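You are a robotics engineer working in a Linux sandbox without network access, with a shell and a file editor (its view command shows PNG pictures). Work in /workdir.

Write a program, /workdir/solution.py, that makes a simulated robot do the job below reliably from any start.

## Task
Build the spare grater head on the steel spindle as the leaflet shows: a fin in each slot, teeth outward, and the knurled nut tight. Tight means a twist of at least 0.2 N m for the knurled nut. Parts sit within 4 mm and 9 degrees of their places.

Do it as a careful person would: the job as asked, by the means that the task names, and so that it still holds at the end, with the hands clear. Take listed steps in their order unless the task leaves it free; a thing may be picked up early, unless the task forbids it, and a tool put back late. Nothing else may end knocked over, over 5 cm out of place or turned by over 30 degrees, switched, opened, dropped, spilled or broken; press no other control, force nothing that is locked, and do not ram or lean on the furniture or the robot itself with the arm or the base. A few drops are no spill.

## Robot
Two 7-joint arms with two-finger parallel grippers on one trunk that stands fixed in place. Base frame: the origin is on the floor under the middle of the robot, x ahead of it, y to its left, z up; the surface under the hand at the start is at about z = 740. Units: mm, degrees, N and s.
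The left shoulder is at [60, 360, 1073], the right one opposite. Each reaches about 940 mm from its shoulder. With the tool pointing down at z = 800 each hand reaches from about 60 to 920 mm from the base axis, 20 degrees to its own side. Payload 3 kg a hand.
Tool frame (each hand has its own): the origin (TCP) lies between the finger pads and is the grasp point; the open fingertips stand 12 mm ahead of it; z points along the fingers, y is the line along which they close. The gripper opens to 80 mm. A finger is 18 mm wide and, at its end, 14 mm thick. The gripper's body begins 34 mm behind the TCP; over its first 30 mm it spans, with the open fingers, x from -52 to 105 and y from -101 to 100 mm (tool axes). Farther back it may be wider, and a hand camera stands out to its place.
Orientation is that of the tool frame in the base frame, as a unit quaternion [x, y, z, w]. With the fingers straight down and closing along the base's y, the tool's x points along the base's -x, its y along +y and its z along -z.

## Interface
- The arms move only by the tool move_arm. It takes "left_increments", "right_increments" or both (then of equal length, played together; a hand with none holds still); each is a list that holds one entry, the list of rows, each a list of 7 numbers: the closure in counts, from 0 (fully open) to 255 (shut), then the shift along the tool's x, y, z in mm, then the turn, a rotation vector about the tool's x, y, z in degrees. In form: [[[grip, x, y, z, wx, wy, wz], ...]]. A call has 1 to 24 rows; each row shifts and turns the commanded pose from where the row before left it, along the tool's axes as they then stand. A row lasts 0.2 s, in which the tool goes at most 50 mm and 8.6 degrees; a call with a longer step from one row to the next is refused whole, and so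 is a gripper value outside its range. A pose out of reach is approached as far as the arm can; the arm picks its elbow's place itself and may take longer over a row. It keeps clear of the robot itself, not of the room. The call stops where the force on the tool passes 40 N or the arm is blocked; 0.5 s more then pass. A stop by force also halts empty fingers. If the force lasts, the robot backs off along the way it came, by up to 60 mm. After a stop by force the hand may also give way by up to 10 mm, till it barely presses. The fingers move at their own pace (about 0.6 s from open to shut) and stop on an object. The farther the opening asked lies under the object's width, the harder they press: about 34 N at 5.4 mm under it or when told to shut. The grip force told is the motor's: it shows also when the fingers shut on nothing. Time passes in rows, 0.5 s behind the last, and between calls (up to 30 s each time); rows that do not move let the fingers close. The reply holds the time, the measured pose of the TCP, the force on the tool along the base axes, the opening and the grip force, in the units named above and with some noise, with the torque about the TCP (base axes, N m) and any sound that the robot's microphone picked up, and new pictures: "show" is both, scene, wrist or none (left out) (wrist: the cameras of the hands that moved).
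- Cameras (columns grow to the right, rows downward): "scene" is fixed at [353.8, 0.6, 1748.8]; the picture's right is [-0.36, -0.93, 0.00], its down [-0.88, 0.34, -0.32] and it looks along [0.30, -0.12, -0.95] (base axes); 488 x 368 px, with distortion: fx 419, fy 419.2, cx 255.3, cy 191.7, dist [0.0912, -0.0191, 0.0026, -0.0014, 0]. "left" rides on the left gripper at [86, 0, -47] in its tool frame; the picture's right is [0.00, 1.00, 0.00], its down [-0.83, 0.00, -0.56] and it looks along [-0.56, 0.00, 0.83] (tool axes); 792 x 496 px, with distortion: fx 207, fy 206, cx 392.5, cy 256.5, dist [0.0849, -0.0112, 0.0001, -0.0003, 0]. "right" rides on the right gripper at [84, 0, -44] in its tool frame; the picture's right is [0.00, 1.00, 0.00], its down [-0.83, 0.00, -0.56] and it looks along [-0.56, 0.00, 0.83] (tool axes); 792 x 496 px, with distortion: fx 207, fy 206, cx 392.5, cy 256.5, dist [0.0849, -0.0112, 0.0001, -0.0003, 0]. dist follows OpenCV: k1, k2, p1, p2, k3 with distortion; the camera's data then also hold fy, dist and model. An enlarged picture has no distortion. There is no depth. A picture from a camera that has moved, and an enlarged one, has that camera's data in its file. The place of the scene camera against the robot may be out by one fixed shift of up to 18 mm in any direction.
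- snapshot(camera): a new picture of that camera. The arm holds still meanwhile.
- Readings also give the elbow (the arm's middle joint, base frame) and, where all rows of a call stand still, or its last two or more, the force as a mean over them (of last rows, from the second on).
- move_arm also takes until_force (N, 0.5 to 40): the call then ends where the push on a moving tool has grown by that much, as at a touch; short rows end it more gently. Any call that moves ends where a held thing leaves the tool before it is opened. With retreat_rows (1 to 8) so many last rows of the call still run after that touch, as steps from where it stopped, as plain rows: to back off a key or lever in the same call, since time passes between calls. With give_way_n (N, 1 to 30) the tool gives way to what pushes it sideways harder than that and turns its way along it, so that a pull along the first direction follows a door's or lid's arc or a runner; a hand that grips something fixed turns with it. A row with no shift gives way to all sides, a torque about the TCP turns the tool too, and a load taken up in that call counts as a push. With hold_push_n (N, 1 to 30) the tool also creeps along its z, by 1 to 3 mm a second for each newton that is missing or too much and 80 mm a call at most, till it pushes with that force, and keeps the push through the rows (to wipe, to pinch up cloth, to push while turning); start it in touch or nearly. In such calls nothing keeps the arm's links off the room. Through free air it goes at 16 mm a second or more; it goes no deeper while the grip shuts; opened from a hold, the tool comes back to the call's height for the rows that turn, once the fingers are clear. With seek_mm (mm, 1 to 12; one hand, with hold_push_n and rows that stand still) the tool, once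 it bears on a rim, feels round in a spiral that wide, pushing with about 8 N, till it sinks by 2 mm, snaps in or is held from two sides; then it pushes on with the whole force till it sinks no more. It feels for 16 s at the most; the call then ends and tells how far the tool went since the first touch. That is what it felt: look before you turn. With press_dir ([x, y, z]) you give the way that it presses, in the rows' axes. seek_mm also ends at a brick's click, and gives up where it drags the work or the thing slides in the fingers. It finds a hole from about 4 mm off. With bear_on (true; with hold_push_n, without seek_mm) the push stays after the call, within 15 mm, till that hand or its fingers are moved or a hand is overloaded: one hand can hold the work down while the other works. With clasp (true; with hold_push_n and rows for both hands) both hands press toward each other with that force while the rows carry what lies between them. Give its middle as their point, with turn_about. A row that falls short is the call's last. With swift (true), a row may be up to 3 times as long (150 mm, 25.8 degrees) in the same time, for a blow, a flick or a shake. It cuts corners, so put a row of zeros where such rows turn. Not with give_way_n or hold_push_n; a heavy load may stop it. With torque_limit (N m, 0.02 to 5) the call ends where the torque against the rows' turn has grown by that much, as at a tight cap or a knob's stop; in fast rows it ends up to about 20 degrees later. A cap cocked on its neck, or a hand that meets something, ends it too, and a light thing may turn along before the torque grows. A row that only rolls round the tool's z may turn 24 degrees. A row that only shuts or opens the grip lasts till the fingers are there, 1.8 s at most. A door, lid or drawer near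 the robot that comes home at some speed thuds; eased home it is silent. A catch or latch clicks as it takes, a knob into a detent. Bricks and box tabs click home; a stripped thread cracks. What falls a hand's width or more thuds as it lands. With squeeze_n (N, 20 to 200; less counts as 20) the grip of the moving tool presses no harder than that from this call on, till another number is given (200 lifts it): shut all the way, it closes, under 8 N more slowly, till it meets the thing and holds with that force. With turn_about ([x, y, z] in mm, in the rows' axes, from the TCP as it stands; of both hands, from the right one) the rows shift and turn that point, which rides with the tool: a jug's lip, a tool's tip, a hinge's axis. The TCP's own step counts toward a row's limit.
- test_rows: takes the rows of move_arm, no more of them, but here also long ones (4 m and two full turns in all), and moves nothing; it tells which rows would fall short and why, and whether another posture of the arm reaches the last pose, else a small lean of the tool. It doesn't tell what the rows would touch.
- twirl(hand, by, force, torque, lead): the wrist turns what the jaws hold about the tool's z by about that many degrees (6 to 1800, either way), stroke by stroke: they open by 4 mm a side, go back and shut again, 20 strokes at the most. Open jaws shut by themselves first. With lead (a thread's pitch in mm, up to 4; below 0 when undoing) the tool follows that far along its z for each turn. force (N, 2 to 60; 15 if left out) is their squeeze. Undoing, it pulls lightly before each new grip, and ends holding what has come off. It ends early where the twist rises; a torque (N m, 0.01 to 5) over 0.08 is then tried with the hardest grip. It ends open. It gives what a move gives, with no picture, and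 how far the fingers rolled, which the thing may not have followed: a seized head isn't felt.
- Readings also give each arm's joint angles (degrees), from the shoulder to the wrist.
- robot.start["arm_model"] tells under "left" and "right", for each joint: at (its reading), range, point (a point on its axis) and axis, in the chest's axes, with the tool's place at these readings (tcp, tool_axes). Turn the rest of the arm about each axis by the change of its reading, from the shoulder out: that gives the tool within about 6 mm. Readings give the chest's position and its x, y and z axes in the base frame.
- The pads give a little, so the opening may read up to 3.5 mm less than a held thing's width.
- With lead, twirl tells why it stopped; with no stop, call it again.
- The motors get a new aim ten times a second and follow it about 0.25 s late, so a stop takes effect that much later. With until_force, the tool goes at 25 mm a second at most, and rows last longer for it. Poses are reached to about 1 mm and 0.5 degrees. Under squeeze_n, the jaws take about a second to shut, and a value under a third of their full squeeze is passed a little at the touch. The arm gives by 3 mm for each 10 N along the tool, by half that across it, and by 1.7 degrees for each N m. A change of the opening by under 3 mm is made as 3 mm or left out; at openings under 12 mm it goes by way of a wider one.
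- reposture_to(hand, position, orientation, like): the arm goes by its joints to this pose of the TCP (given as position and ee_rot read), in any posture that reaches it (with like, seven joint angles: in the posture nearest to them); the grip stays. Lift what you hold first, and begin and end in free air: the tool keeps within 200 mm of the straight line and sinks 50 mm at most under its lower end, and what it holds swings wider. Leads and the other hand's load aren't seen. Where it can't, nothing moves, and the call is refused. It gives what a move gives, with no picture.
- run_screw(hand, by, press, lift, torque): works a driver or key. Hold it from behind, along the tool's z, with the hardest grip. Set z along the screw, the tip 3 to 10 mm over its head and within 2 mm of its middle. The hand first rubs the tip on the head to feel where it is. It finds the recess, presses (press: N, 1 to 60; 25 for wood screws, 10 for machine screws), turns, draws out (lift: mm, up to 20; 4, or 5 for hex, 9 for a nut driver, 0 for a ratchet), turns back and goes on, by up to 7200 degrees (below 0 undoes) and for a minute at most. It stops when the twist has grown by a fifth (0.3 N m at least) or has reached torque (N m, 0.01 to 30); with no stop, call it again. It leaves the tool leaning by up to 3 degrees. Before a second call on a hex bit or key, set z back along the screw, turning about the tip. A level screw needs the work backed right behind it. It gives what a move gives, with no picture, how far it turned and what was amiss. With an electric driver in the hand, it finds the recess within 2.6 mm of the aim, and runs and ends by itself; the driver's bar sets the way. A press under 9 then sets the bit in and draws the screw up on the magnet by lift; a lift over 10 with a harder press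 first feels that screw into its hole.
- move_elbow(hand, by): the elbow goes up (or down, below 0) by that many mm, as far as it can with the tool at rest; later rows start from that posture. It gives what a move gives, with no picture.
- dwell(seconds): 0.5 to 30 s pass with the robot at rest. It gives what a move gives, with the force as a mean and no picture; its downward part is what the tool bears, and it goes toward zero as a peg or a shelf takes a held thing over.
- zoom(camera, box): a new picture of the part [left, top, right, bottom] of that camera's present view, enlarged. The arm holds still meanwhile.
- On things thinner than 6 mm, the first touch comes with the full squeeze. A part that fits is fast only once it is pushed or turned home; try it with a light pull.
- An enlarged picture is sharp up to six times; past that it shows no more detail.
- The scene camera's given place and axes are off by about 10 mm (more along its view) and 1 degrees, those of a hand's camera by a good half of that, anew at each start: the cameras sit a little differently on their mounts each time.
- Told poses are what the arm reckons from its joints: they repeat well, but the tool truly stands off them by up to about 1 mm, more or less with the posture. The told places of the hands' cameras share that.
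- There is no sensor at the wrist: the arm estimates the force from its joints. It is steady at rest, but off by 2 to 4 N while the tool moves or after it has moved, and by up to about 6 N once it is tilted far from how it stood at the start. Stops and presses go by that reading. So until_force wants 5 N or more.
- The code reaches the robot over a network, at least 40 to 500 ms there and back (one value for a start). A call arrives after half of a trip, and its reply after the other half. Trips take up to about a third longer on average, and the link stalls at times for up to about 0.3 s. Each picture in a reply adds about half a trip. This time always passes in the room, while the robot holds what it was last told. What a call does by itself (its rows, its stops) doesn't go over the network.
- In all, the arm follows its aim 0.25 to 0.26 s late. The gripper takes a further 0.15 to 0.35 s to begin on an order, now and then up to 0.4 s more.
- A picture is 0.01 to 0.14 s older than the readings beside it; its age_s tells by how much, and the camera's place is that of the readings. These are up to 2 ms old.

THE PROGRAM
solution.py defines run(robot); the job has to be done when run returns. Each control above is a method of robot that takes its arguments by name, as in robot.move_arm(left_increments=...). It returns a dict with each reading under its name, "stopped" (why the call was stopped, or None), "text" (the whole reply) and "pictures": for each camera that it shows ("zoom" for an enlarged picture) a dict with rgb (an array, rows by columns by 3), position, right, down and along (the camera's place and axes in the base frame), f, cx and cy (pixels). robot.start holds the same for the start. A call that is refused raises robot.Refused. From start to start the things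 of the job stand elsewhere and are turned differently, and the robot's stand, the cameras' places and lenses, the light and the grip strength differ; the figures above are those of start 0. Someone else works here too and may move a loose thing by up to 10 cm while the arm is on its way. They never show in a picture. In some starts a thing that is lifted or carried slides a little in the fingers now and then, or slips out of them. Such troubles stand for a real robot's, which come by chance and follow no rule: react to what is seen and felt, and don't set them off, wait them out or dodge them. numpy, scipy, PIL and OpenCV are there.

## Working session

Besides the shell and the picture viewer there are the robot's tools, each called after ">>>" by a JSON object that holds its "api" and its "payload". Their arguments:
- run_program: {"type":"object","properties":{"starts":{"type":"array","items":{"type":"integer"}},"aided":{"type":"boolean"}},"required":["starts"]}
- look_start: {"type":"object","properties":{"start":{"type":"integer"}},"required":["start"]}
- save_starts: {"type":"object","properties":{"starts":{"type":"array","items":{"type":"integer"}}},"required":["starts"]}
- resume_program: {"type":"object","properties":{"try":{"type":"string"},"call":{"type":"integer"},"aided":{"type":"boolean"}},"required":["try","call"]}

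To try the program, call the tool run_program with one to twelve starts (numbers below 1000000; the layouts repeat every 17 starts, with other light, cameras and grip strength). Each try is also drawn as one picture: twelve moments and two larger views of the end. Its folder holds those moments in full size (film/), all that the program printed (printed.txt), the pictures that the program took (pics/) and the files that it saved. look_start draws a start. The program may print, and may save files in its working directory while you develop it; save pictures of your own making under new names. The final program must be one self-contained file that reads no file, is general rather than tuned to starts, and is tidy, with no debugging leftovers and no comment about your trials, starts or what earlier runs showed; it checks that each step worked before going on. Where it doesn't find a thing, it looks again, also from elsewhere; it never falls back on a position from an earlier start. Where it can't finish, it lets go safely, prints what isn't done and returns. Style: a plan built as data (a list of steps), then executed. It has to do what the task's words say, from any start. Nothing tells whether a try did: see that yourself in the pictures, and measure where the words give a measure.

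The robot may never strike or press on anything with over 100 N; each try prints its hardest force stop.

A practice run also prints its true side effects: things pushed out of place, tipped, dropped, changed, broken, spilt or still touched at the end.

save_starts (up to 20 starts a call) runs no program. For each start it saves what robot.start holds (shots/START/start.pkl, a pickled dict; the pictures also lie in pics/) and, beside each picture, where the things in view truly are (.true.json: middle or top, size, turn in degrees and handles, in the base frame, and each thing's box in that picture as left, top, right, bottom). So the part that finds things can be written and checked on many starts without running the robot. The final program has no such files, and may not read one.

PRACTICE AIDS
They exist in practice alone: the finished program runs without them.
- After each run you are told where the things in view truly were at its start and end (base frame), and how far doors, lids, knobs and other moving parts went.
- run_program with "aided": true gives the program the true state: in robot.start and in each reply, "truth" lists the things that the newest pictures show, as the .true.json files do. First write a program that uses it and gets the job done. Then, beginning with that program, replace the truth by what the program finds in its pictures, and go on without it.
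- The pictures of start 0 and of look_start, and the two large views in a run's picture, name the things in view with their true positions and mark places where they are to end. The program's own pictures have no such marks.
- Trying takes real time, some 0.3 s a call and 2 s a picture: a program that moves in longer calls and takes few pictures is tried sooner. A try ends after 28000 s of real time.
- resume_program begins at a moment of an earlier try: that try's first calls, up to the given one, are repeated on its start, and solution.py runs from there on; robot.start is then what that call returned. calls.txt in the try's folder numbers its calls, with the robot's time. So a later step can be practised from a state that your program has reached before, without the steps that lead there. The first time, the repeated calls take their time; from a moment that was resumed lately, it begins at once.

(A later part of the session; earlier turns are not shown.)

```bash
cd /workdir/dev; cat src/h_job.py
```

```text
# ---------------------------------------------------------------- the steps

def spiral(pitch, rings):
    """Offsets to try, the nearest first."""
    return [pitch * ring * heading(turn) for ring in range(rings + 1)
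            for turn in np.linspace(0, 360, max(1, 6 * ring), endpoint=False)]


def around(place, radius, top, bottom=0):
    return carry(place, lattice((-radius, -radius, bottom), (radius, radius, top), 200))


class Job(Cell):
    SURVEY = {'right': ((520, -260, 1080, 0, 20), (760, -220, 1080, 120, 25)),
              'left': ((520, 120, 1080, 0, 20), (760, 120, 1080, -120, 25))}
    tight = False
    FIN_BULK = lattice((0, -1, 0), (26, 1, 56))
    FIN_GRIPS = ((180, 0), (180, 3), (0, 0), (180, 6), (180, 9))
    FIN_OFFSETS = sorted(product(np.arange(-3, 5) * 1.3 + 0.4, (-0.8, 0, 0.8)), key=lambda o: abs(o[0]) + 4 * abs(o[1]))

    # ------------------------------------------------------------ getting to know the place

    def find_cameras(self):
        """Finds where each camera sits on its hand, from how it sees the finger pads."""
        for hand in self.hands:
            self.park(hand)
        for hand in self.hands:
            views = []
            for opening in (24, 80):
                hand.jaws(opening)
                views.insert(0, hand.zoom(carry(hand.tool, lattice((-14, -opening / 2 - 22, -14), (14, opening / 2 + 22, 18), 200))))
                keep('pads', views[0])  #DEV

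            def scene(numbers, count=2):
                return [(view, pads(view.opening), inverse(hand.told_mount @ nudge(numbers))) for view in views[:count]]

            start = max(([0, 0, depth, 0, 0, 0] for depth in range(-33, 34, 3)),
                        key=lambda numbers: Sight(*scene(numbers)[0]).hunt(110)[1])
            numbers, _ = fit(lambda numbers: scene(numbers, 1), start, [6, 6, 4, 0.3, 0.3, 0.3], hunt=110)
            numbers, share = fit(scene, numbers, [6, 6, 4, 0.4, 0.4, 0.4], hunt=20)
            log('pads', hand.side, numbers, share)  #DEV
            if share < 0.4:
                raise Trouble(f'the {hand.side} camera does not show the finger pads')
            hand.mount, hand.pad_views = hand.told_mount @ nudge(numbers), views

    def survey(self):
        """Looks over the whole table from four places, other ones each time."""
        shift = 30 * heading(110 * self.bench.surveys) * (self.bench.surveys > 0)
        self.bench.surveys += 1
        views = []
        for hand in self.hands[::-1]:
            hand.jaws(80)
            for pose in self.SURVEY[hand.side]:
                self.travel(hand, np.add(pose, [*shift, 0, 0]))
                views.append(hand.snapshot())
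                keep('survey', views[-1])  #DEV
        self.bench.read(views)
        log('survey', {getattr(k, 'name', k): np.round([*v[:3, 3], yaw_of(v)], 1).tolist() for k, v in self.bench.places.items()})  #DEV

    def find_spindle(self):
        """Looks at the spindle's stand from several sides, which also settles the cameras' places."""
        for hand in self.hands:
            stand = self.bench.place_of('stand')
            views = []
            for turn, lean, back in ((-65, 0, 222), (0, -8, 294), (65, 0, 222), (10, 0, 130)):
                ways = [Way(hand, [pose_for(stand[:3, 3] - back * heading(yaw) + [0, 0, 277], hand.mount[:3, 3], yaw, lean)],
                            finger_points(80, 80), rank)
                        for rank, yaw in enumerate(bearing(stand[:3, 3] - hand.shoulder) + np.linspace(turn, turn / 2, 4))]
                with suppress(NoWay):
                    self.travel(hand, self.choose(ways, self.bench.heights(), "a view of the spindle's stand").poses[0])
                    views.append(hand.zoom(around(stand, 48, 32)))
                    keep('foot', views[-1])  #DEV

            def scene(numbers):
                mount = hand.mount @ nudge(numbers[:6])
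                return ([(view, pads(view.opening), inverse(mount)) for view in hand.pad_views]
                        + [(view, STAND_SHAPE, inverse(view.tool @ mount) @ frame(numbers[6:9] + astray, numbers[9]))
                           for view, astray in zip(views, numbers[10:].reshape(-1, 3))])

            start = np.r_[np.zeros(6), stand[:3, 3], yaw_of(stand), np.zeros(3 * len(views))]
            numbers, share = fit(scene, start, np.r_[3, 3, 3, 0.7, 0.7, 0.7, 5, 5, 3, 3, np.full(3 * len(views), 0.4)], hunt=40)
            log('stand', hand.side, numbers[:10], share, len(views))  #DEV
            if share < 0.35 or len(views) < 2:
                del self.bench.places['stand']
                raise Trouble("the spindle's stand is not where it seemed to be")
            hand.mount = hand.mount @ nudge(numbers[:6])
            self.bench.places['stand'] = frame(numbers[6:9], numbers[9])
            self.bench.table = numbers[8]

    # ------------------------------------------------------------ the round parts

    def on_spindle(self, height):
        return self.bench.places['stand'] @ frame((0, 0, height))

    @staticmethod
    def grasp_pose(part, place, yaw, lean):
        """The fingers' pose round a part, with its axis through the middle of the pads."""
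        pose = pose_for(place[:3, 3], (0, 0, 5), yaw, lean)
        return raised(pose, place[2, 3] + part.toe - carry(tool_frame(pose), finger_points(0, 0))[:, 2].min())

    def grasp_way(self, hand, part, place, yaw, lean, strain=0.0):
        pose, width = self.grasp_pose(part, place, yaw, lean), 2 * part.shape.radius
        rank = abs(lean) + 400 * max(0, strain - 0.93, hand.strain(pose) - 0.93)
        return Way(hand, [raised(pose, 90), raised(pose, 35), pose], finger_points(width + 14, width), rank)

    def mounting_ways(self, hand, hold, yaws):
        """Two places to see the spindle's end from, then above it and down on it."""
        part = hold.thing
        for yaw in yaws:
            above, down = (hold.pose(self.on_spindle(height)[:3, 3], yaw) for height in (TIP + 4, part.let_go))
            looks = [above + [*(0.7 * above[4] * heading(yaw) + side * heading(yaw + 90) + [0, 0, 12]), 0, 0] for side in (-40, 40)]
            yield Way(hand, [*looks, above, down], finger_points(2 * part.shape.radius + 12, 2 * part.shape.radius))

    def mounting_grips(self, part):
        """The hands and leans with which a part can go on the spindle, and the strain that it takes."""
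        heights, grips = self.bench.heights(['spindle', part]), []
        for hand, lean in product(self.hands, part.leans):
            hold = Hold.of(part, self.grasp_pose(part, frame(), 0, lean), frame(), None)
            ways = self.mounting_ways(hand, hold, hand.yaws(self.on_spindle(0)[:3, 3], 15))
            strains = [way.strain for way in ways if self.clearance(way, heights)]
            if strains:
                grips.append((hand, lean, min(strains)))
        return grips

    def grasp_ways(self, part, grips):
        place = self.bench.place_of(part)
        return [self.grasp_way(hand, part, place, yaw, lean, strain) for hand, lean, strain in grips
                for yaw in hand.yaws(place[:3, 3], 5) if self.bench.fingers_fit(part, yaw)]

    def take(self, part, grips):
        """Picks a part up with one of these grips."""
        for _ in range(3):
            place, heights = self.bench.place_of(part), self.bench.heights([part])
            way = self.choose(self.grasp_ways(part, grips), heights, f'the {part.name}')
            hand, room = way.hand, min(4, self.clearance(way, heights))
            hand.jaws(2 * part.shape.radius + 14)
            self.travel(hand, way.poses[0])
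            self.bench.places[part] = place = self.look_closely(hand, part, place, way.poses[:2])
            way = self.grasp_way(hand, part, place, *way.poses[0][3:])
            if self.clearance(way, heights) >= room:
                break
        else:
            raise Trouble(f'there is no room round the {part.name}')
        hand.settle(raised(way.poses[-1], 26), within=0.8)
        if not hand.sink(26, shift=4):
            raise Trouble(f'the fingers met something on their way to the {part.name}')
        bulk = np.vstack([disc(part.shape.radius) + [0, 0, z] for z in (0, part.shape.height)])
        self.shut_on(hand, Hold.of(part, hand.measured_pose, place, bulk), 2 * part.shape.radius - 1.5, 2)
        del self.bench.places[part]
        hand.rise(20, shift=10)
        return hand

    def set_down(self, hand):
        """Puts what a hand holds on a free part of the table."""
        hold = hand.hold
        ways = [Way(hand, [hold.pose(spot + [0, 0, 14], yaw)], np.vstack([finger_points(80, 0), hold.points]), rank, spot)
                for rank, spot in enumerate(self.bench.free_spots()) for yaw in hand.yaws(spot, 30)]
        way = self.choose(ways, self.bench.heights(), 'a free place')
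        self.travel(hand, way.poses[0])
        hand.sink(16)
        self.bench.places[hold.thing] = frame(way.thing)
        hand.release(min(80, hand.opening + 16))
        hand.rise(40)

    def shift(self, part):
        self.set_down(self.busy_hand() or self.take(part, list(product(self.hands, range(-30, 41, 10), [0]))))

    def make_room(self, part):
        """Shifts a part to a free place if the growing head would keep the hands from it."""
        heights = self.bench.foreseen(part).heights([part])
        if self.busy_hand() or max(self.clearance(way, heights) for way in self.grasp_ways(part, self.mounting_grips(part))) < 6:
            self.shift(part)

    def fetch(self, part):
        """Picks a part up so that it can go on the spindle; where that takes more room, shifts it first."""
        grips = self.mounting_grips(part)
        try:
            return self.take(part, grips)
        except NoWay:
            if part.toe < 0:
                raise
        self.shift(part)
        return self.take(part, grips)

    @staticmethod
    def recognise(views, part, guess, spread, hunt):
        place, _ = measure(views, part.shape, guess, spread + [0, 0, 0], hunt)
        if part.keyed:
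            place = max((place @ frame(yaw=turn) for turn in range(0, 90, 2)), key=lambda turned: sum(
                Sight(view, part.shape, inverse(view.camera) @ turned).hunt(2)[1] for view in views))
        place, share = measure(views, part.shape, place, [2, 2, 2, 0, 0, 2], hunt=0)
        return place, share * (part_colour(views[-1], carry(place, disc(0.7 * part.shape.radius) + [0, 0, part.shape.height])) == part.colours[0])

    def look_closely(self, hand, part, place, poses):
        views = []
        for pose in poses:
            hand.go(pose)
            views.append(hand.zoom(around(place, part.shape.radius + 10, part.shape.height + 5, -5)))
            keep('find ' + part.name, views[-1], guess=place)  #DEV
        place, share = self.recognise(views, part, place, [8, 8, 2], hunt=90)
        log('found', part.name, place[:3, 3], yaw_of(place), share)  #DEV
        if share < 0.45:
            raise Trouble(f'the {part.name} is not where it was')
        return place

    @staticmethod
    def shut_on(hand, hold, width, within):
        opening = hand.opening
        hand.jaws(0)
        log('shut', hand.opening, hand.reading[hand.side + '_gripper_force'], hold.numbers, hand.tool[:3, 3], hand.reading['clock'])  #DEV
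        if abs(hand.opening - width) > within:
            hand.jaws(opening)
            raise Trouble('the fingers did not shut on the part')
        hand.hold = hold

    def look_at_hold(self, hand, shape, spread):
        """Finds how the thing sits in the fingers now."""
        hold = hand.hold
        view = hand.zoom((carry(hand.tool, hold.points)[:, None] + around(frame(), 4, 4, -4)).reshape(-1, 3))
        keep('hold ' + getattr(hold.thing, 'name', 'fin'), view, hold=hold.numbers)  #DEV
        numbers, share = fit(lambda n: [(view, shape, inverse(hand.mount) @ Hold.frame_for(n))], hold.numbers, spread, hunt=40)
        log('hold', numbers - hold.numbers, share, hand.opening)  #DEV
        return numbers, share

    def thread(self, hand):
        """Takes the held part down the spindle."""
        hold, part = hand.hold, hand.hold.thing
        stand = self.on_spindle(0)
        yaws = hand.yaws(stand[:3, 3], 90, yaw_of(stand) - hold.numbers[4]) if part.keyed else hand.yaws(stand[:3, 3], 15)
        way = self.choose(self.mounting_ways(hand, hold, yaws), self.bench.heights(['spindle']), 'the spindle')
        self.travel(hand, way.poses[0])
        lowest = max([TIP - 50] + [p.seat + p.shape.height for p in self.bench.mounted] + [132] * bool(self.bench.filled))
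        views = []
        for pose in way.poses[:2]:
            hand.go(pose)
            views.append(hand.zoom(around(stand, 14, TIP + 6, TIP - 35)))
            keep('tip ' + part.name, views[-1], guess=stand)  #DEV
        axis, share = measure(views, spindle_shape(lowest + 1), stand, [1.5, 1.5, 1, 0, 0, 0])
        log('tip', axis[:3, 3] - stand[:3, 3], share)  #DEV
        if share < 0.3:
            raise Trouble("the spindle's end is not where it was")
        hand.go(way.poses[2])
        hold.numbers, share = self.look_at_hold(hand, part.shape, [2, 0.1, 1.5, 4, 3])
        if share < 0.3 or part is NUT and (abs(hold.numbers[0]) > 1.8 or abs(hold.numbers[3]) > 2.5):
            self.set_down(hand)
            raise Trouble(f'the {part.name} does not sit right in the fingers')
        yaw = way.poses[2][3]
        yaw += wrap(yaw_of(stand) - yaw - hold.numbers[4], 90) * part.keyed
        height = TIP + 3
        for offset in spiral(0.7, 2):
            hand.settle(hold.pose(carry(axis, (0, 0, height)) + offset, yaw), hold.numbers[:3], 1.5 * (height > TIP))
            hand.sink(height - part.let_go + 1.5)
            height = (hand.tool @ hold.frame)[2, 3] - axis[2, 3]
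            log('down', offset, (hand.tool @ hold.frame - axis)[:2, 3], height, bool(hand.reading['stopped']), hand.reading[hand.side + '_wrist_force'])  #DEV
            if height < part.let_go + 1.5:
                return
            keep('stuck ' + part.name, hand.zoom(around(hand.tool @ hold.frame, part.shape.radius + 5, 25, -10)))  #DEV
            height += 2
            hand.rise(2)
        hand.rise(TIP + 10 - height)
        raise Trouble(f'the {part.name} does not go down the spindle')

    def look_down(self, radius, height):
        """A picture from straight above the spindle, of a ring of this radius at this height."""
        eye = self.on_spindle(TIP + 100)[:3, 3]
        poses = [(hand, pose_for(eye, hand.mount[:3, 3], yaw, lean)) for hand in self.hands for lean in (0, 12) for yaw in hand.yaws(eye, 20)]
        way = self.choose([Way(hand, [pose], finger_points(80, 0), np.linalg.norm((pose - hand.pose) * [1, 1, 1, 3, 3]) + 4000 * max(0, hand.strain(pose) - 0.93))
                           for hand, pose in poses], self.bench.heights(), 'a view of the spindle')
        self.travel(way.hand, way.poses[0])
        return way.hand.zoom(carry(self.on_spindle(height), disc(radius)))

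    def look_at(self, point, radius):
        """Two pictures of a place on the table, from above and a little to either side."""
        ways = [Way(hand, [pose_for(point + carry(frame(yaw=yaw), (-50, side, height)), hand.mount[:3, 3], yaw, 0) for side in (-35, 35)],
                    finger_points(80, 0), height)
                for hand in self.hands for height in (150, 190, 240) for yaw in hand.yaws(point, 30)]
        way = self.choose(ways, self.bench.heights(), 'a view of the table')
        way.hand.jaws(80)
        views = []
        for pose in way.poses:
            self.travel(way.hand, pose)
            views.append(way.hand.zoom(around(frame(point), radius, 20)))
            keep('look at', views[-1], guess=point)  #DEV
        return views

    def is_seated(self, part):
        """Sees whether a part lies on its seat.  Notes its place if it is on the spindle at all."""
        view = self.look_down(part.shape.radius + 12, part.seat + part.shape.height + 8)
        keep('seat ' + part.name, view, guess=self.on_spindle(part.seat))  #DEV
        for height in np.arange(part.seat, min(part.seat + 30, TIP + 1), 5):
            place, share = self.recognise([view], part, self.on_spindle(height), [1, 1, 3], hunt=30)
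            above = place[2, 3] - self.bench.table - part.seat
            log('seat', part.name, place[:3, 3] - self.on_spindle(part.seat)[:3, 3], yaw_of(place), share)  #DEV
            if share > 0.5 and above > -4:
                self.bench.places[part] = place
                return above < 4.5
        return False

    def let_go(self, hand):
        hand.release(2 * hand.hold.thing.shape.radius + 10)
        hand.rise(20, shift=10)

    def put_on(self, part):
        hand = self.busy_hand() or self.fetch(part)
        self.thread(hand)
        self.let_go(hand)

    def screw_on(self, part):
        hand = self.busy_hand() or self.fetch(part)
        self.thread(hand)
        hand.hold = None
        for _ in range(16):
            hand.reading = self.robot.twirl(hand=hand.side, by=1800, lead=1.0, torque=0.3, force=15)
            log('twirl', hand.tool[:3, 3], hand.opening, hand.reading['text'].split('chest axes')[-1][50:])  #DEV
            self.tight = any(words in hand.reading['text'] for words in ('rose to the torque', 'too hard'))
            if self.tight:
                break
        hand.resync()
        hand.jaws(2 * part.shape.radius + 14)
        hand.rise(20, shift=10)

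    def is_tight(self, part):
        return self.is_seated(part) and self.tight

    def is_on(self, part):
        if not (self.is_tight if part is NUT else self.is_seated)(part):
            return False
        place = self.bench.places.pop(part)
        self.bench.mounted.append(part)
        if part is HUB:
            self.bench.hub = place @ frame(yaw=-90 * round(yaw_of(place) / 90))
        return True

    def busy_hand(self):
        return next((hand for hand in self.hands if hand.hold), None)

    # ------------------------------------------------------------ the fins

    @staticmethod
    def fin_ways(hand, place, grip, lifts, opening, **more):
        """The fingers on a fin's outer top.  A grip is the tool's yaw less the fin's, and its lean."""
        turn, lean = grip
        point = carry(place, (21.5, 0, 41 + lean / 2))
        for yaw in hand.yaws(point, 360, yaw_of(place) + turn):
            yield Way(hand, [np.r_[point + [0, 0, lift], yaw, lean] for lift in lifts], finger_points(opening, 0), **more)

    def slot(self, angle):
        return self.bench.hub @ frame(yaw=angle) @ FIN_IN_HUB

    def holder_ways(self, hand, grip):
        places = {fin: self.bench.place_of('holder') @ HOLDER_SLOTS[fin] for fin in self.bench.fins}
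        return [way for fin, place in places.items()
                for way in self.fin_ways(hand, place, grip, (75, 25, 0), 14, thing=fin, rank=-hand.outward * place[1, 3])]

    def take_fin(self, angle):
        heights = self.bench.heights(['fins'])
        ways = [way for hand in self.hands for rank, grip in enumerate(self.FIN_GRIPS)
                if any(self.clearance(way, heights) for way in self.holder_ways(hand, grip))
                for way in self.fin_ways(hand, self.slot(angle), grip, (50, 0), 8, rank=rank + (hand.side == 'left') / 2, thing=grip)]
        way = self.choose(ways, self.bench.heights(['spindle']), 'the slot')
        hand, grip = way.hand, way.thing
        way = self.choose(self.holder_ways(hand, grip), heights, 'a fin')
        holder = self.bench.place_of('holder')
        fin = way.thing
        hand.jaws(14)
        self.travel(hand, way.poses[0])
        views = []
        for pose in way.poses[:2]:
            hand.go(pose)
            views.append(hand.zoom(carry(holder @ HOLDER_SLOTS[fin], lattice((-22, -35, -4), (36, 35, 58), 200))))
            keep('find fin', views[-1], guess=holder, fin=fin)  #DEV
        holder, share = measure(views, Holder(HOLDER_SLOTS[fin]), holder, [4, 4, 0.7, 0, 0, 1.5], hunt=50)
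        place, fin_share = measure(views, Fin(11), holder @ HOLDER_SLOTS[fin], [0.4, 0.4, 0.2, 0, 0, 0.3], hunt=0)
        log('fin', fin, holder[:3, 3], yaw_of(holder), share, (inverse(holder @ HOLDER_SLOTS[fin]) @ place)[:3, 3], fin_share)  #DEV
        if share < 0.35:
            raise Trouble('the fin holder is not where it was')
        self.bench.places['holder'] = holder
        pose = next(self.fin_ways(hand, place, grip, (23,), 14)).poses[0]
        hand.settle(pose)
        if not hand.sink(23, shift=4):
            raise Trouble('the fingers met something on their way to a fin')
        self.shut_on(hand, Hold.of(fin, hand.measured_pose, place, self.FIN_BULK), 1.5, 0.9)
        hand.rise(14, shift=5)
        return hand

    def insert_fin(self, angle):
        hand = self.busy_hand() or self.take_fin(angle)
        hold = hand.hold

        def pose(lift, offset=(0, 0)):
            slot = self.slot(angle)
            yaw = min(hand.yaws(slot[:3, 3], 360, yaw_of(slot) - hold.numbers[4]), default=hand.pose[3])
            return hold.pose(carry(slot, (*offset, lift)), yaw)

        self.travel(hand, pose(50))
        views = []
        for lift in (50, 20):
            hand.go(pose(lift))
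            views.append(hand.zoom(around(self.bench.hub, 29, 15)))
            keep('hub for fin', views[-1], guess=self.bench.hub, angle=angle, hold=hold.numbers)  #DEV
        hub, share = measure(views, HUB_SHAPE, self.bench.hub, [1, 1, 0.7, 0, 0, 2], hunt=20)
        log('hub', angle, (inverse(self.bench.hub @ frame(yaw=angle)) @ hub)[:3, 3], hub[:3, 3], yaw_of(hub), share)  #DEV
        self.bench.hub = hub
        lift = 17
        for offset in self.FIN_OFFSETS:
            hand.settle(pose(lift, offset), hold.numbers[:3])
            hand.sink(lift + 1, shift=1.5)
            depth = (hand.tool @ hold.frame)[2, 3] - self.slot(angle)[2, 3]
            log('down', offset, (inverse(self.slot(angle)) @ hand.tool @ hold.frame)[:3, 3], bool(hand.reading['stopped']), hand.reading[hand.side + '_wrist_force'])  #DEV
            if depth < 7:
                break
            keep('stuck fin', hand.zoom(around(self.bench.hub, 29, 15)))  #DEV
            lift = max(depth, 10) + 2
            hand.rise(lift - depth)
        else:
            raise Trouble('the fin does not go into its slot')
        self.bench.fins.remove(hold.thing)
        hand.release(8)
        hand.rise(25, shift=10)

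    def is_filled(self, angle):
        """Sees whether a fin stands in a slot: from above it shows its grey rim on the blue hub, or a dark face."""
        view = self.look_down(44, 100)
        keep('seat fin', view, guess=self.bench.hub, angle=angle)  #DEV
        along, across = np.meshgrid(np.arange(18, 23.1, 0.5), np.arange(-7, 7.1, 0.25), indexing='ij')
        rgb = colours_at(view, carry(self.bench.hub @ frame(yaw=angle), np.dstack([along, across, np.full(along.shape, 14)])))
        blueness, light = np.diff(chroma(rgb))[..., 0], rgb[..., 1]
        rim = np.median(blueness.min(1)) < 0.5 * np.median(blueness)
        face = np.median(np.mean(light < 0.7 * np.percentile(light, 85), axis=1)) > 0.35
        log('seat fin', rim, face)  #DEV
        if not (rim or face):
            return False
        self.bench.filled.append(angle)
        return True

    # ------------------------------------------------------------ ending

    def withdraw(self):
        for hand in self.hands:
            self.park(hand)

    def recover(self):
        for hand in self.hands:
            hand.resync()
            log('recover', hand.side, hand.pose, hand.opening, hand.hold is not None)  #DEV
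            keep('recover', hand.snapshot())  #DEV
        if not self.busy_hand() and self.bench.surveys:
            self.survey()

    def carry_out(self, step):
        """Does a step till its check says that it worked.  Tells whether it did."""
        for attempt in range(TRIES):
            try:
                if attempt:
                    self.recover()
                    if step.check and not self.busy_hand() and step.check(self, *step.arguments):
                        return True
                step.action(self, *step.arguments)
                if not step.check or step.check(self, *step.arguments):
                    return True
                raise Trouble('the check did not show it done')
            except (Trouble, self.robot.Refused) as trouble:
                print(f'Could not {step.name}: {trouble}.')
                log(f'TROUBLE {step.name}: {trouble}.')  #DEV
        return False


# ---------------------------------------------------------------- the plan

@dataclass
class Step:
    name: str
    action: object
    check: object = None        # the actions without one raise Trouble where they fail
    arguments: tuple = ()


PLAN = [Step('find the cameras', Job.find_cameras),
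        Step('look over the table', Job.survey),
        Step('find the spindle', Job.find_spindle),
        Step('make room round the knurled nut', Job.make_room, None, (NUT,)),
        Step('make room round the nose cap', Job.make_room, None, (CAP,)),
        Step('put on the brass plate', Job.put_on, Job.is_on, (PLATE,)),
        Step('put on the slotted hub', Job.put_on, Job.is_on, (HUB,)),
        *(Step(f'put a fin in the slot at {angle} degrees', Job.insert_fin, Job.is_filled, (angle,)) for angle in SLOT_ANGLES),
        Step('put on the nose cap', Job.put_on, Job.is_on, (CAP,)),
        Step('put on the red washer', Job.put_on, Job.is_on, (WASHER,)),
        Step('screw the knurled nut tight', Job.screw_on, Job.is_on, (NUT,)),
        Step('take the hands away', Job.withdraw)]
TRIES = 3


def run(robot):
    job = Job(robot)
    for index, step in enumerate(PLAN):
        log('==', step.name)  #DEV
        if not job.carry_out(step):
            print('Not done:', '; '.join(left.name for left in PLAN[index:]))
            return
    print('The grater head is built.')
```

```bash
cd /workdir; cat dev/rec.py dev/x_head.py dev/x_look.py dev/x_pinch.py dev/lib.py dev/pics.py dev/build.sh; ls runs | tail -8
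```

```text
# ---- dev only: records every view and a log
import pickle, traceback, time
np.set_printoptions(precision=2, suppress=True, linewidth=250)
REC, LOG, TRUTH = [], [], [None]
def log(*a):
    LOG.append(' '.join('%.2f' % x if isinstance(x, float) else str(x).replace('\n', ' / ') for x in a))
def keep(tag, v, **kw):
    ok, buf = cv2.imencode('.png', v.rgb)
    L = v.lens
    REC.append(dict(tag=tag, side=v.hand.side, png=buf, tool=v.tool, opening=v.opening, told_mount=v.hand.told_mount, mount=v.hand.mount,
                    f=L.focal, c=L.centre, dist=L.distortion, line=len(LOG), truth=TRUTH[0], **kw))
    return v
class Spy:
    def __init__(s, r): s.r = r; s.n = 0
    def __getattr__(s, k):
        a = getattr(s.r, k)
        if k in ('start', 'Refused'): return a
        def f(**kw):
            o = a(**kw); s.n += 1
            if k in ('zoom', 'snapshot'): TRUTH[0] = o.get('truth')
            tail = o.get('text', '').split('chest axes')[-1][50:]
            odd = {q: o[q] for q in o if 'sound' in q and o[q]}
            if k == 'move_arm' and ((o.get('stopped') and 'until_force' not in kw) or odd): log('!! call', s.n, o.get('stopped'), odd, tail[:300])
            return o
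        return f
_run = run
def run(robot):
    try: _run(Spy(robot))
    except Exception: log('CRASH', traceback.format_exc()); print(traceback.format_exc()[-600:])
    finally:
        log('cpu', time.process_time())
        pickle.dump(REC, open('rec.pkl', 'wb')); open('log.txt', 'w').write('\n'.join(LOG) + '\n')

class Resumed:
    def __init__(s, r, st):
        s.r = r; base = pickle.load(open(f'/workdir/shots/{st}/start.pkl', 'rb'))
        s.start = {**base, **{k: v for k, v in r.start.items() if k != 'pictures'}, 'pictures': {}}
    def __getattr__(s, k): return getattr(s.r, k)
def resumed_job(robot, st, run):
    job = Job(Resumed(robot, st))
    for r in pickle.load(open(f'/workdir/runs/{run}/rec.pkl', 'rb')):
        job.hands[r['side'] == 'left'].mount = r['mount']
    return job
def true_fins(robot, cam):
    return [t for t in robot.snapshot(camera=cam)['truth'] if t['name'] == 'toothed fin']
def nearest_fin(robot, hand, p):
    t = min(true_fins(robot, hand.side), key=lambda t: np.linalg.norm(np.subtract(t['centre'], p)))
    return t['centre'], t['yaw'], t['tilt'], t['foot_top_z']

def _run(robot):
    st = 7
    job = resumed_job(robot, st, '019_start%d' % st); job.survey()
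    rng = np.random.default_rng(1)
    for l in open('/workdir/runs/019_start%d/log.txt' % st):
        if l.startswith('FIN'):
            c = np.array(eval(l[4:l.index(']') + 1])); c[2] = 740; c[:2] += rng.normal(0, 5, 2)
            try: job.look_at(c, 48)
            except Trouble as t: log('T', t)

def _run(robot):
    job = resumed_job(robot, 16, '019_start16'); job.survey()
    for hand, c, lean, push, across, under in ((job.hands[1], (444, 55, 741), 0, 8, True, 2), (job.hands[1], (569, -43, 741), 0, 8, False, 2),
                                        (job.hands[0], (642, -90, 755), 30, 8, True, 2), (job.hands[0], (536, -139, 741), 12, 8, True, 2)):
        side = hand.side
        job.travel(hand, np.r_[c[:2], 900, 0, 0])
        c, yaw, tilt, _ = nearest_fin(robot, hand, c); c = np.array(c)
        y = wrap(yaw + 90 * across + (10 if side == 'left' else -20), 180) - (10 if side == 'left' else -20); width = 25.8 if across else 56
        pose = pose_for(np.r_[c[:2], c[2] + 8], (-7 * (lean > 0), 0, 12), y, lean)
        hand.jaws(width + 8); job.travel(hand, raised(pose, 20)); hand.settle(pose)
        hand.sink(20, shift=1)
        log('touch', lean, hand.tool[:3, 3], hand.reading[side + '_wrist_force'])
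        down = [float(v) for v in -hand.tool[2, :3]]
        hand.send([[hand.grip, 0, 0, 0, 0, 0, 0]] * 6, hold_push_n=push, press_dir=down)
        log('  shut pressed', hand.tool[:3, 3], hand.reading[side + '_wrist_force'])
        keep('pinch', hand.zoom(around(hand.tool, 35, 20, -10)))
        hand.grip = int(round(255 * (1 - (width - under) / 80)))
        hand.send([[hand.grip, 0, 0, 0, 0, 0, 0]] * 8, hold_push_n=push, press_dir=down, squeeze_n=20)
        log('  shut', hand.opening, hand.reading[side + '_gripper_force'], hand.tool[:3, 3], hand.reading[side + '_wrist_force'])
        hand.resync()
        try: h = hand.move(raised(hand.pose, 30), 5)
        except Trouble as t: h = str(t); hand.resync()
        log('  lifted', h, hand.opening, nearest_fin(robot, hand, c))
        keep('pinch', hand.zoom(around(hand.tool, 35, 20, -10)))
        hand.move(raised(hand.pose, -28), 5); hand.jaws(width + 10); hand.rise(60)
import sys, pickle, glob, numpy as np, cv2, importlib.util, os
sys.path.insert(0, '/workdir/dev')
from mont import mont
np.set_printoptions(precision=2, suppress=True, linewidth=170)
def load_src():
    g = {}
    for f in sorted(glob.glob('/workdir/dev/src/*.py')):
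        exec(compile(open(f).read(), f, 'exec'), g)
    return g
import types
_m = types.ModuleType('sol'); sys.modules['sol'] = _m
for _f in sorted(glob.glob('/workdir/dev/src/*.py')):
    exec(compile(open(_f).read(), _f, 'exec'), _m.__dict__)
S = _m; _m.log = lambda *a: None
globals().update({k: v for k, v in _m.__dict__.items() if not k.startswith('__')})
class FakeHand:
    pass
def views(run, use_mount=False):
    REC = pickle.load(open(f'{run}/rec.pkl', 'rb')); hands = {}; out = []; T = None
    for r in REC:
        if 'png' not in r:
            if r['tag'] == 'truth': T = r['T']
            continue
        if r['side'] not in hands:
            h = hands[r['side']] = FakeHand(); h.side = r['side']; h.told_mount = r['told_mount']; h.mount = r['told_mount']
        h = hands[r['side']]; h.opening = r['opening']
        if use_mount: h.mount = r['mount']
        C = r['tool'] @ h.told_mount
        pic = dict(rgb=cv2.imdecode(r['png'], 1), position=C[:3, 3], right=C[:3, 0], down=C[:3, 1], along=C[:3, 2], f=r['f'][0], fy=r['f'][1], cx=r['c'][0], cy=r['c'][1], dist=r['dist'])
        v = S.View(h, pic); v.tag = r['tag']; v.rec = r; out.append(v)
    return out, hands, T
def bgr(v): return v.rgb[:, :, ::-1].copy()
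def dots(im, uv, col=(0, 0, 255), r=1):
    for u, v in uv:
        if abs(u) < 5000 and abs(v) < 5000: cv2.circle(im, (int(round(u * 4)), int(round(v * 4))), int(4 * r), col, -1, cv2.LINE_AA, 2)
    return im
def label(im, t):
    im = np.ascontiguousarray(im); cv2.putText(im, t, (4, 22), 0, 0.75, (0, 255, 255), 2); return im
from lib import *
V,H,T=views(sys.argv[1],True)
ims=[label(bgr(v),v.tag+' '+v.hand.side[0]) for v in V if v.tag.startswith(tuple(sys.argv[2].split(',')))]
sl=slice(*[int(a) if a else None for a in (sys.argv[5] if len(sys.argv)>5 else ':').split(':')])
print(len(ims)); mont(ims[sl],'tmp/m.png',int(sys.argv[3]),int(sys.argv[4]))
#!/bin/bash
cd /workdir
if [ "$1" = final ]; then cat dev/src/*.py | grep -v '#DEV$' > solution.py; else cat dev/src/*.py dev/rec.py > solution.py; fi
python3 -m py_compile solution.py && wc -l solution.py
023_start16
023_start3
024_start16
024_start3
025_start20
025_start33
026_start16
027_start7
```

```bash
cd /workdir; export OMP_NUM_THREADS=1; cat runs/026_start16/log.txt | cut -c1-200; grep FIN runs/019_start16/log.txt; grep FIN runs/019_start7/log.txt; python3 dev/pics.py runs/026_start16 'look at' 4 450
```

```text
at left [ 520.  120. 1080.    0.   20.] [10.9, 5.9, 14.2, 107.8, 6.9, 84.7, 23.6] 356.40
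at left [ 760.  120. 1080. -120.   25.] [13.2, 36.2, 17.5, 68.7, -36.0, 77.9, -84.3] 362.60
at right [ 520. -260. 1080.    0.   20.] [20.5, -1.6, -9.6, 116.5, 3.1, 84.6, 10.2] 374.20
at right [ 760. -220. 1080.  120.   25.] [17.6, 26.4, -0.9, 83.5, -25.9, 66.4, -93.1] 380.10
  peaks pine [0.77, 0.2]
  peaks pine [0.75, 0.55, 0.41]
  peaks walnut [0.67]
  peaks white [0.94, 0.62, 0.41]
  peaks gold [0.45, 0.31, 0.24]
  peaks blue [0.97, 0.59, 0.38]
  peaks blue [0.91, 0.59, 0.45]
  peaks red [0.84]
  peaks gold [0.84, 0.23]
survey {'holder': [650.0, -82.0, 740.0, 174.0], 'stand': [784.0, -44.0, 740.0, -0.0], 'rest': [796.0, 82.0, 740.0, -14.0], 'drain disc': [822.0, 238.0, 740.0, -0.0], 'brass plate': [840.0, 70.0, 758.0
chose a view of the table right [496.62  71.1  840.18 -30.     0.  ] clear 16 of 63 strain 0.80
at right [461.62  10.48 840.18 -30.     0.  ] [49.1, 21.6, -6.2, 128.2, 5.3, 30.3, 68.6] 397.90
at right [496.62  71.1  840.18 -30.     0.  ] [49.9, 30.1, -5.4, 113.1, 5.1, 37.1, 70.9] 399.20
chose a view of the table right [621.55 -37.52 840.18 -30.     0.  ] clear 16 of 60 strain 0.78
at right [586.55 -98.14 840.18 -30.     0.  ] [34.2, 27.0, -7.8, 118.9, 7.3, 34.6, 50.8] 402.50
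at right [621.55 -37.52 840.18 -30.     0.  ] [36.4, 34.9, -7.1, 104.8, 6.7, 40.8, 55.2] 404.60
chose a view of the table right [ 578.61 -100.93  840.18    0.      0.  ] clear 16 of 42 strain 0.79
at right [ 578.61 -170.93  840.18    0.      0.  ] [23.3, 22.3, -3.2, 126.9, 3.0, 30.8, 17.5] 408.30
at right [ 578.61 -100.93  840.18    0.      0.  ] [28.7, 25.7, -2.1, 120.8, 1.7, 33.6, 25.4] 409.70
chose a view of the table right [588.42 -99.09 840.18 150.     0.  ] clear 16 of 55 strain 0.78
elbow -65.70 -31.83
at right [623.42 -38.47 840.18 150.     0.  ] [18.4, 35.8, 12.2, 104.0, -10.6, 41.9, -113.6] 419.50
at right [588.42 -99.09 840.18 150.     0.  ] [13.3, 27.5, 12.8, 118.6, -10.1, 35.0, -116.9] 420.80
chose a view of the table right [ 547.88 -129.46  840.18   30.      0.  ] clear 16 of 33 strain 0.80
at right [ 582.88 -190.08  840.18   30.      0.  ] [28.2, 22.5, -9.9, 127.1, 8.0, 31.0, -18.0] 427.00
at right [ 547.88 -129.46  840.18   30.      0.  ] [34.2, 20.9, -8.5, 129.5, 6.2, 29.7, -9.4] 428.30
chose a view of the table right [ 684.21 -178.33  840.18  -60.      0.  ] clear 16 of 36 strain 0.79
at right [ 623.59 -213.33  840.18  -60.      0.  ] [41.2, 29.0, -26.2, 119.8, 21.2, 35.4, 60.4] 433.70
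at right [ 684.21 -178.33  840.18  -60.      0.  ] [38.7, 38.1, -24.3, 103.6, 21.4, 42.9, 62.9] 435.10
chose a view of the table right [620.38 -27.74 840.18  30.     0.  ] clear 16 of 57 strain 0.79
elbow 64.89 45.01
at right [655.38 -88.36 840.18  30.     0.  ] [23.2, 35.6, 1.4, 103.2, -1.0, 41.2, -4.6] 443.20
at right [620.38 -27.74 840.18  30.     0.  ] [28.6, 35.1, 2.2, 104.2, -2.0, 40.6, 2.2] 444.60
chose a view of the table right [ 673.66 -224.07  840.18  -60.      0.  ] clear 16 of 33 strain 0.79
at right [ 613.04 -259.07  840.18  -60.      0.  ] [27.9, 24.9, -17.0, 123.9, 13.4, 33.3, 61.2] 451.60
at right [ 673.66 -224.07  840.18  -60.      0.  ] [27.4, 33.3, -15.6, 109.0, 13.7, 39.9, 63.5] 453.70
cpu 11.24
FIN [444.0, 55.0, 741.0] -172.00 90 [740.0, 741.0]
FIN [569.0, -43.0, 741.0] 83.00 90 [740.0, 741.0]
FIN [536.0, -139.0, 741.0] -169.00 90 [740.0, 741.0]
FIN [642.0, -90.0, 755.0] 174.00 90 [754.0, 755.0]
FIN [531.0, -181.0, 753.0] -129.00 84 [737.0, 769.0]
FIN [634.0, -166.0, 755.0] 173.00 90 [754.0, 755.0]
FIN [609.0, -77.0, 741.0] 172.00 90 [740.0, 741.0]
FIN [626.0, -212.0, 772.0] 175.00 5 [743.0, 801.0]
FIN [487.0, 52.0, 747.0] 102.00 108 [735.0, 759.0]
FIN [490.0, 4.0, 753.0] -163.00 84 [737.0, 769.0]
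FIN [538.0, -152.0, 741.0] 169.00 90 [740.0, 741.0]
FIN [474.0, -78.0, 753.0] 176.00 74 [733.0, 774.0]
FIN [575.0, -53.0, 755.0] 157.00 90 [754.0, 755.0]
FIN [556.0, -199.0, 748.0] 104.00 110 [734.0, 762.0]
FIN [591.0, -186.0, 756.0] -165.00 89 [754.0, 758.0]
FIN [606.0, -169.0, 755.0] 156.00 90 [754.0, 755.0]
16
```

View /workdir/tmp/m.png

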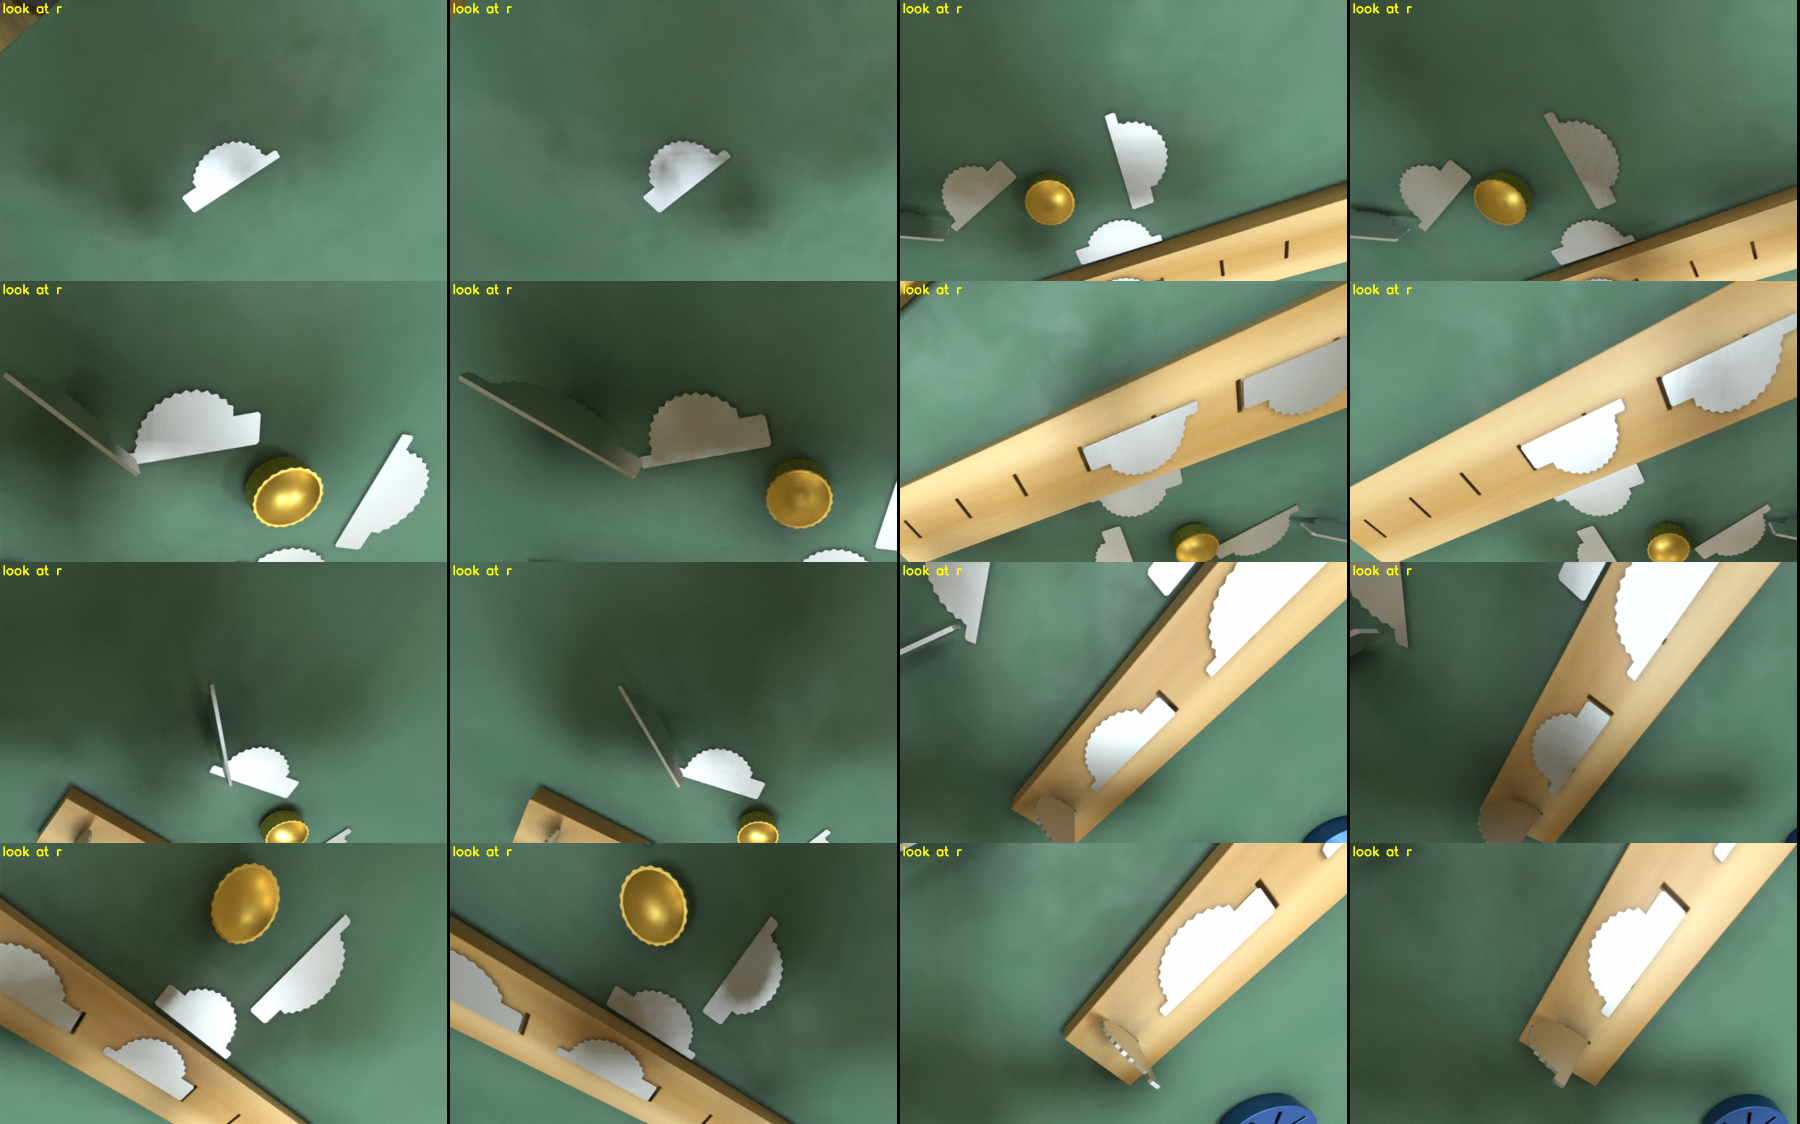

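```bash
cd /workdir; dev/build.sh
```

```text
1495 solution.py
```

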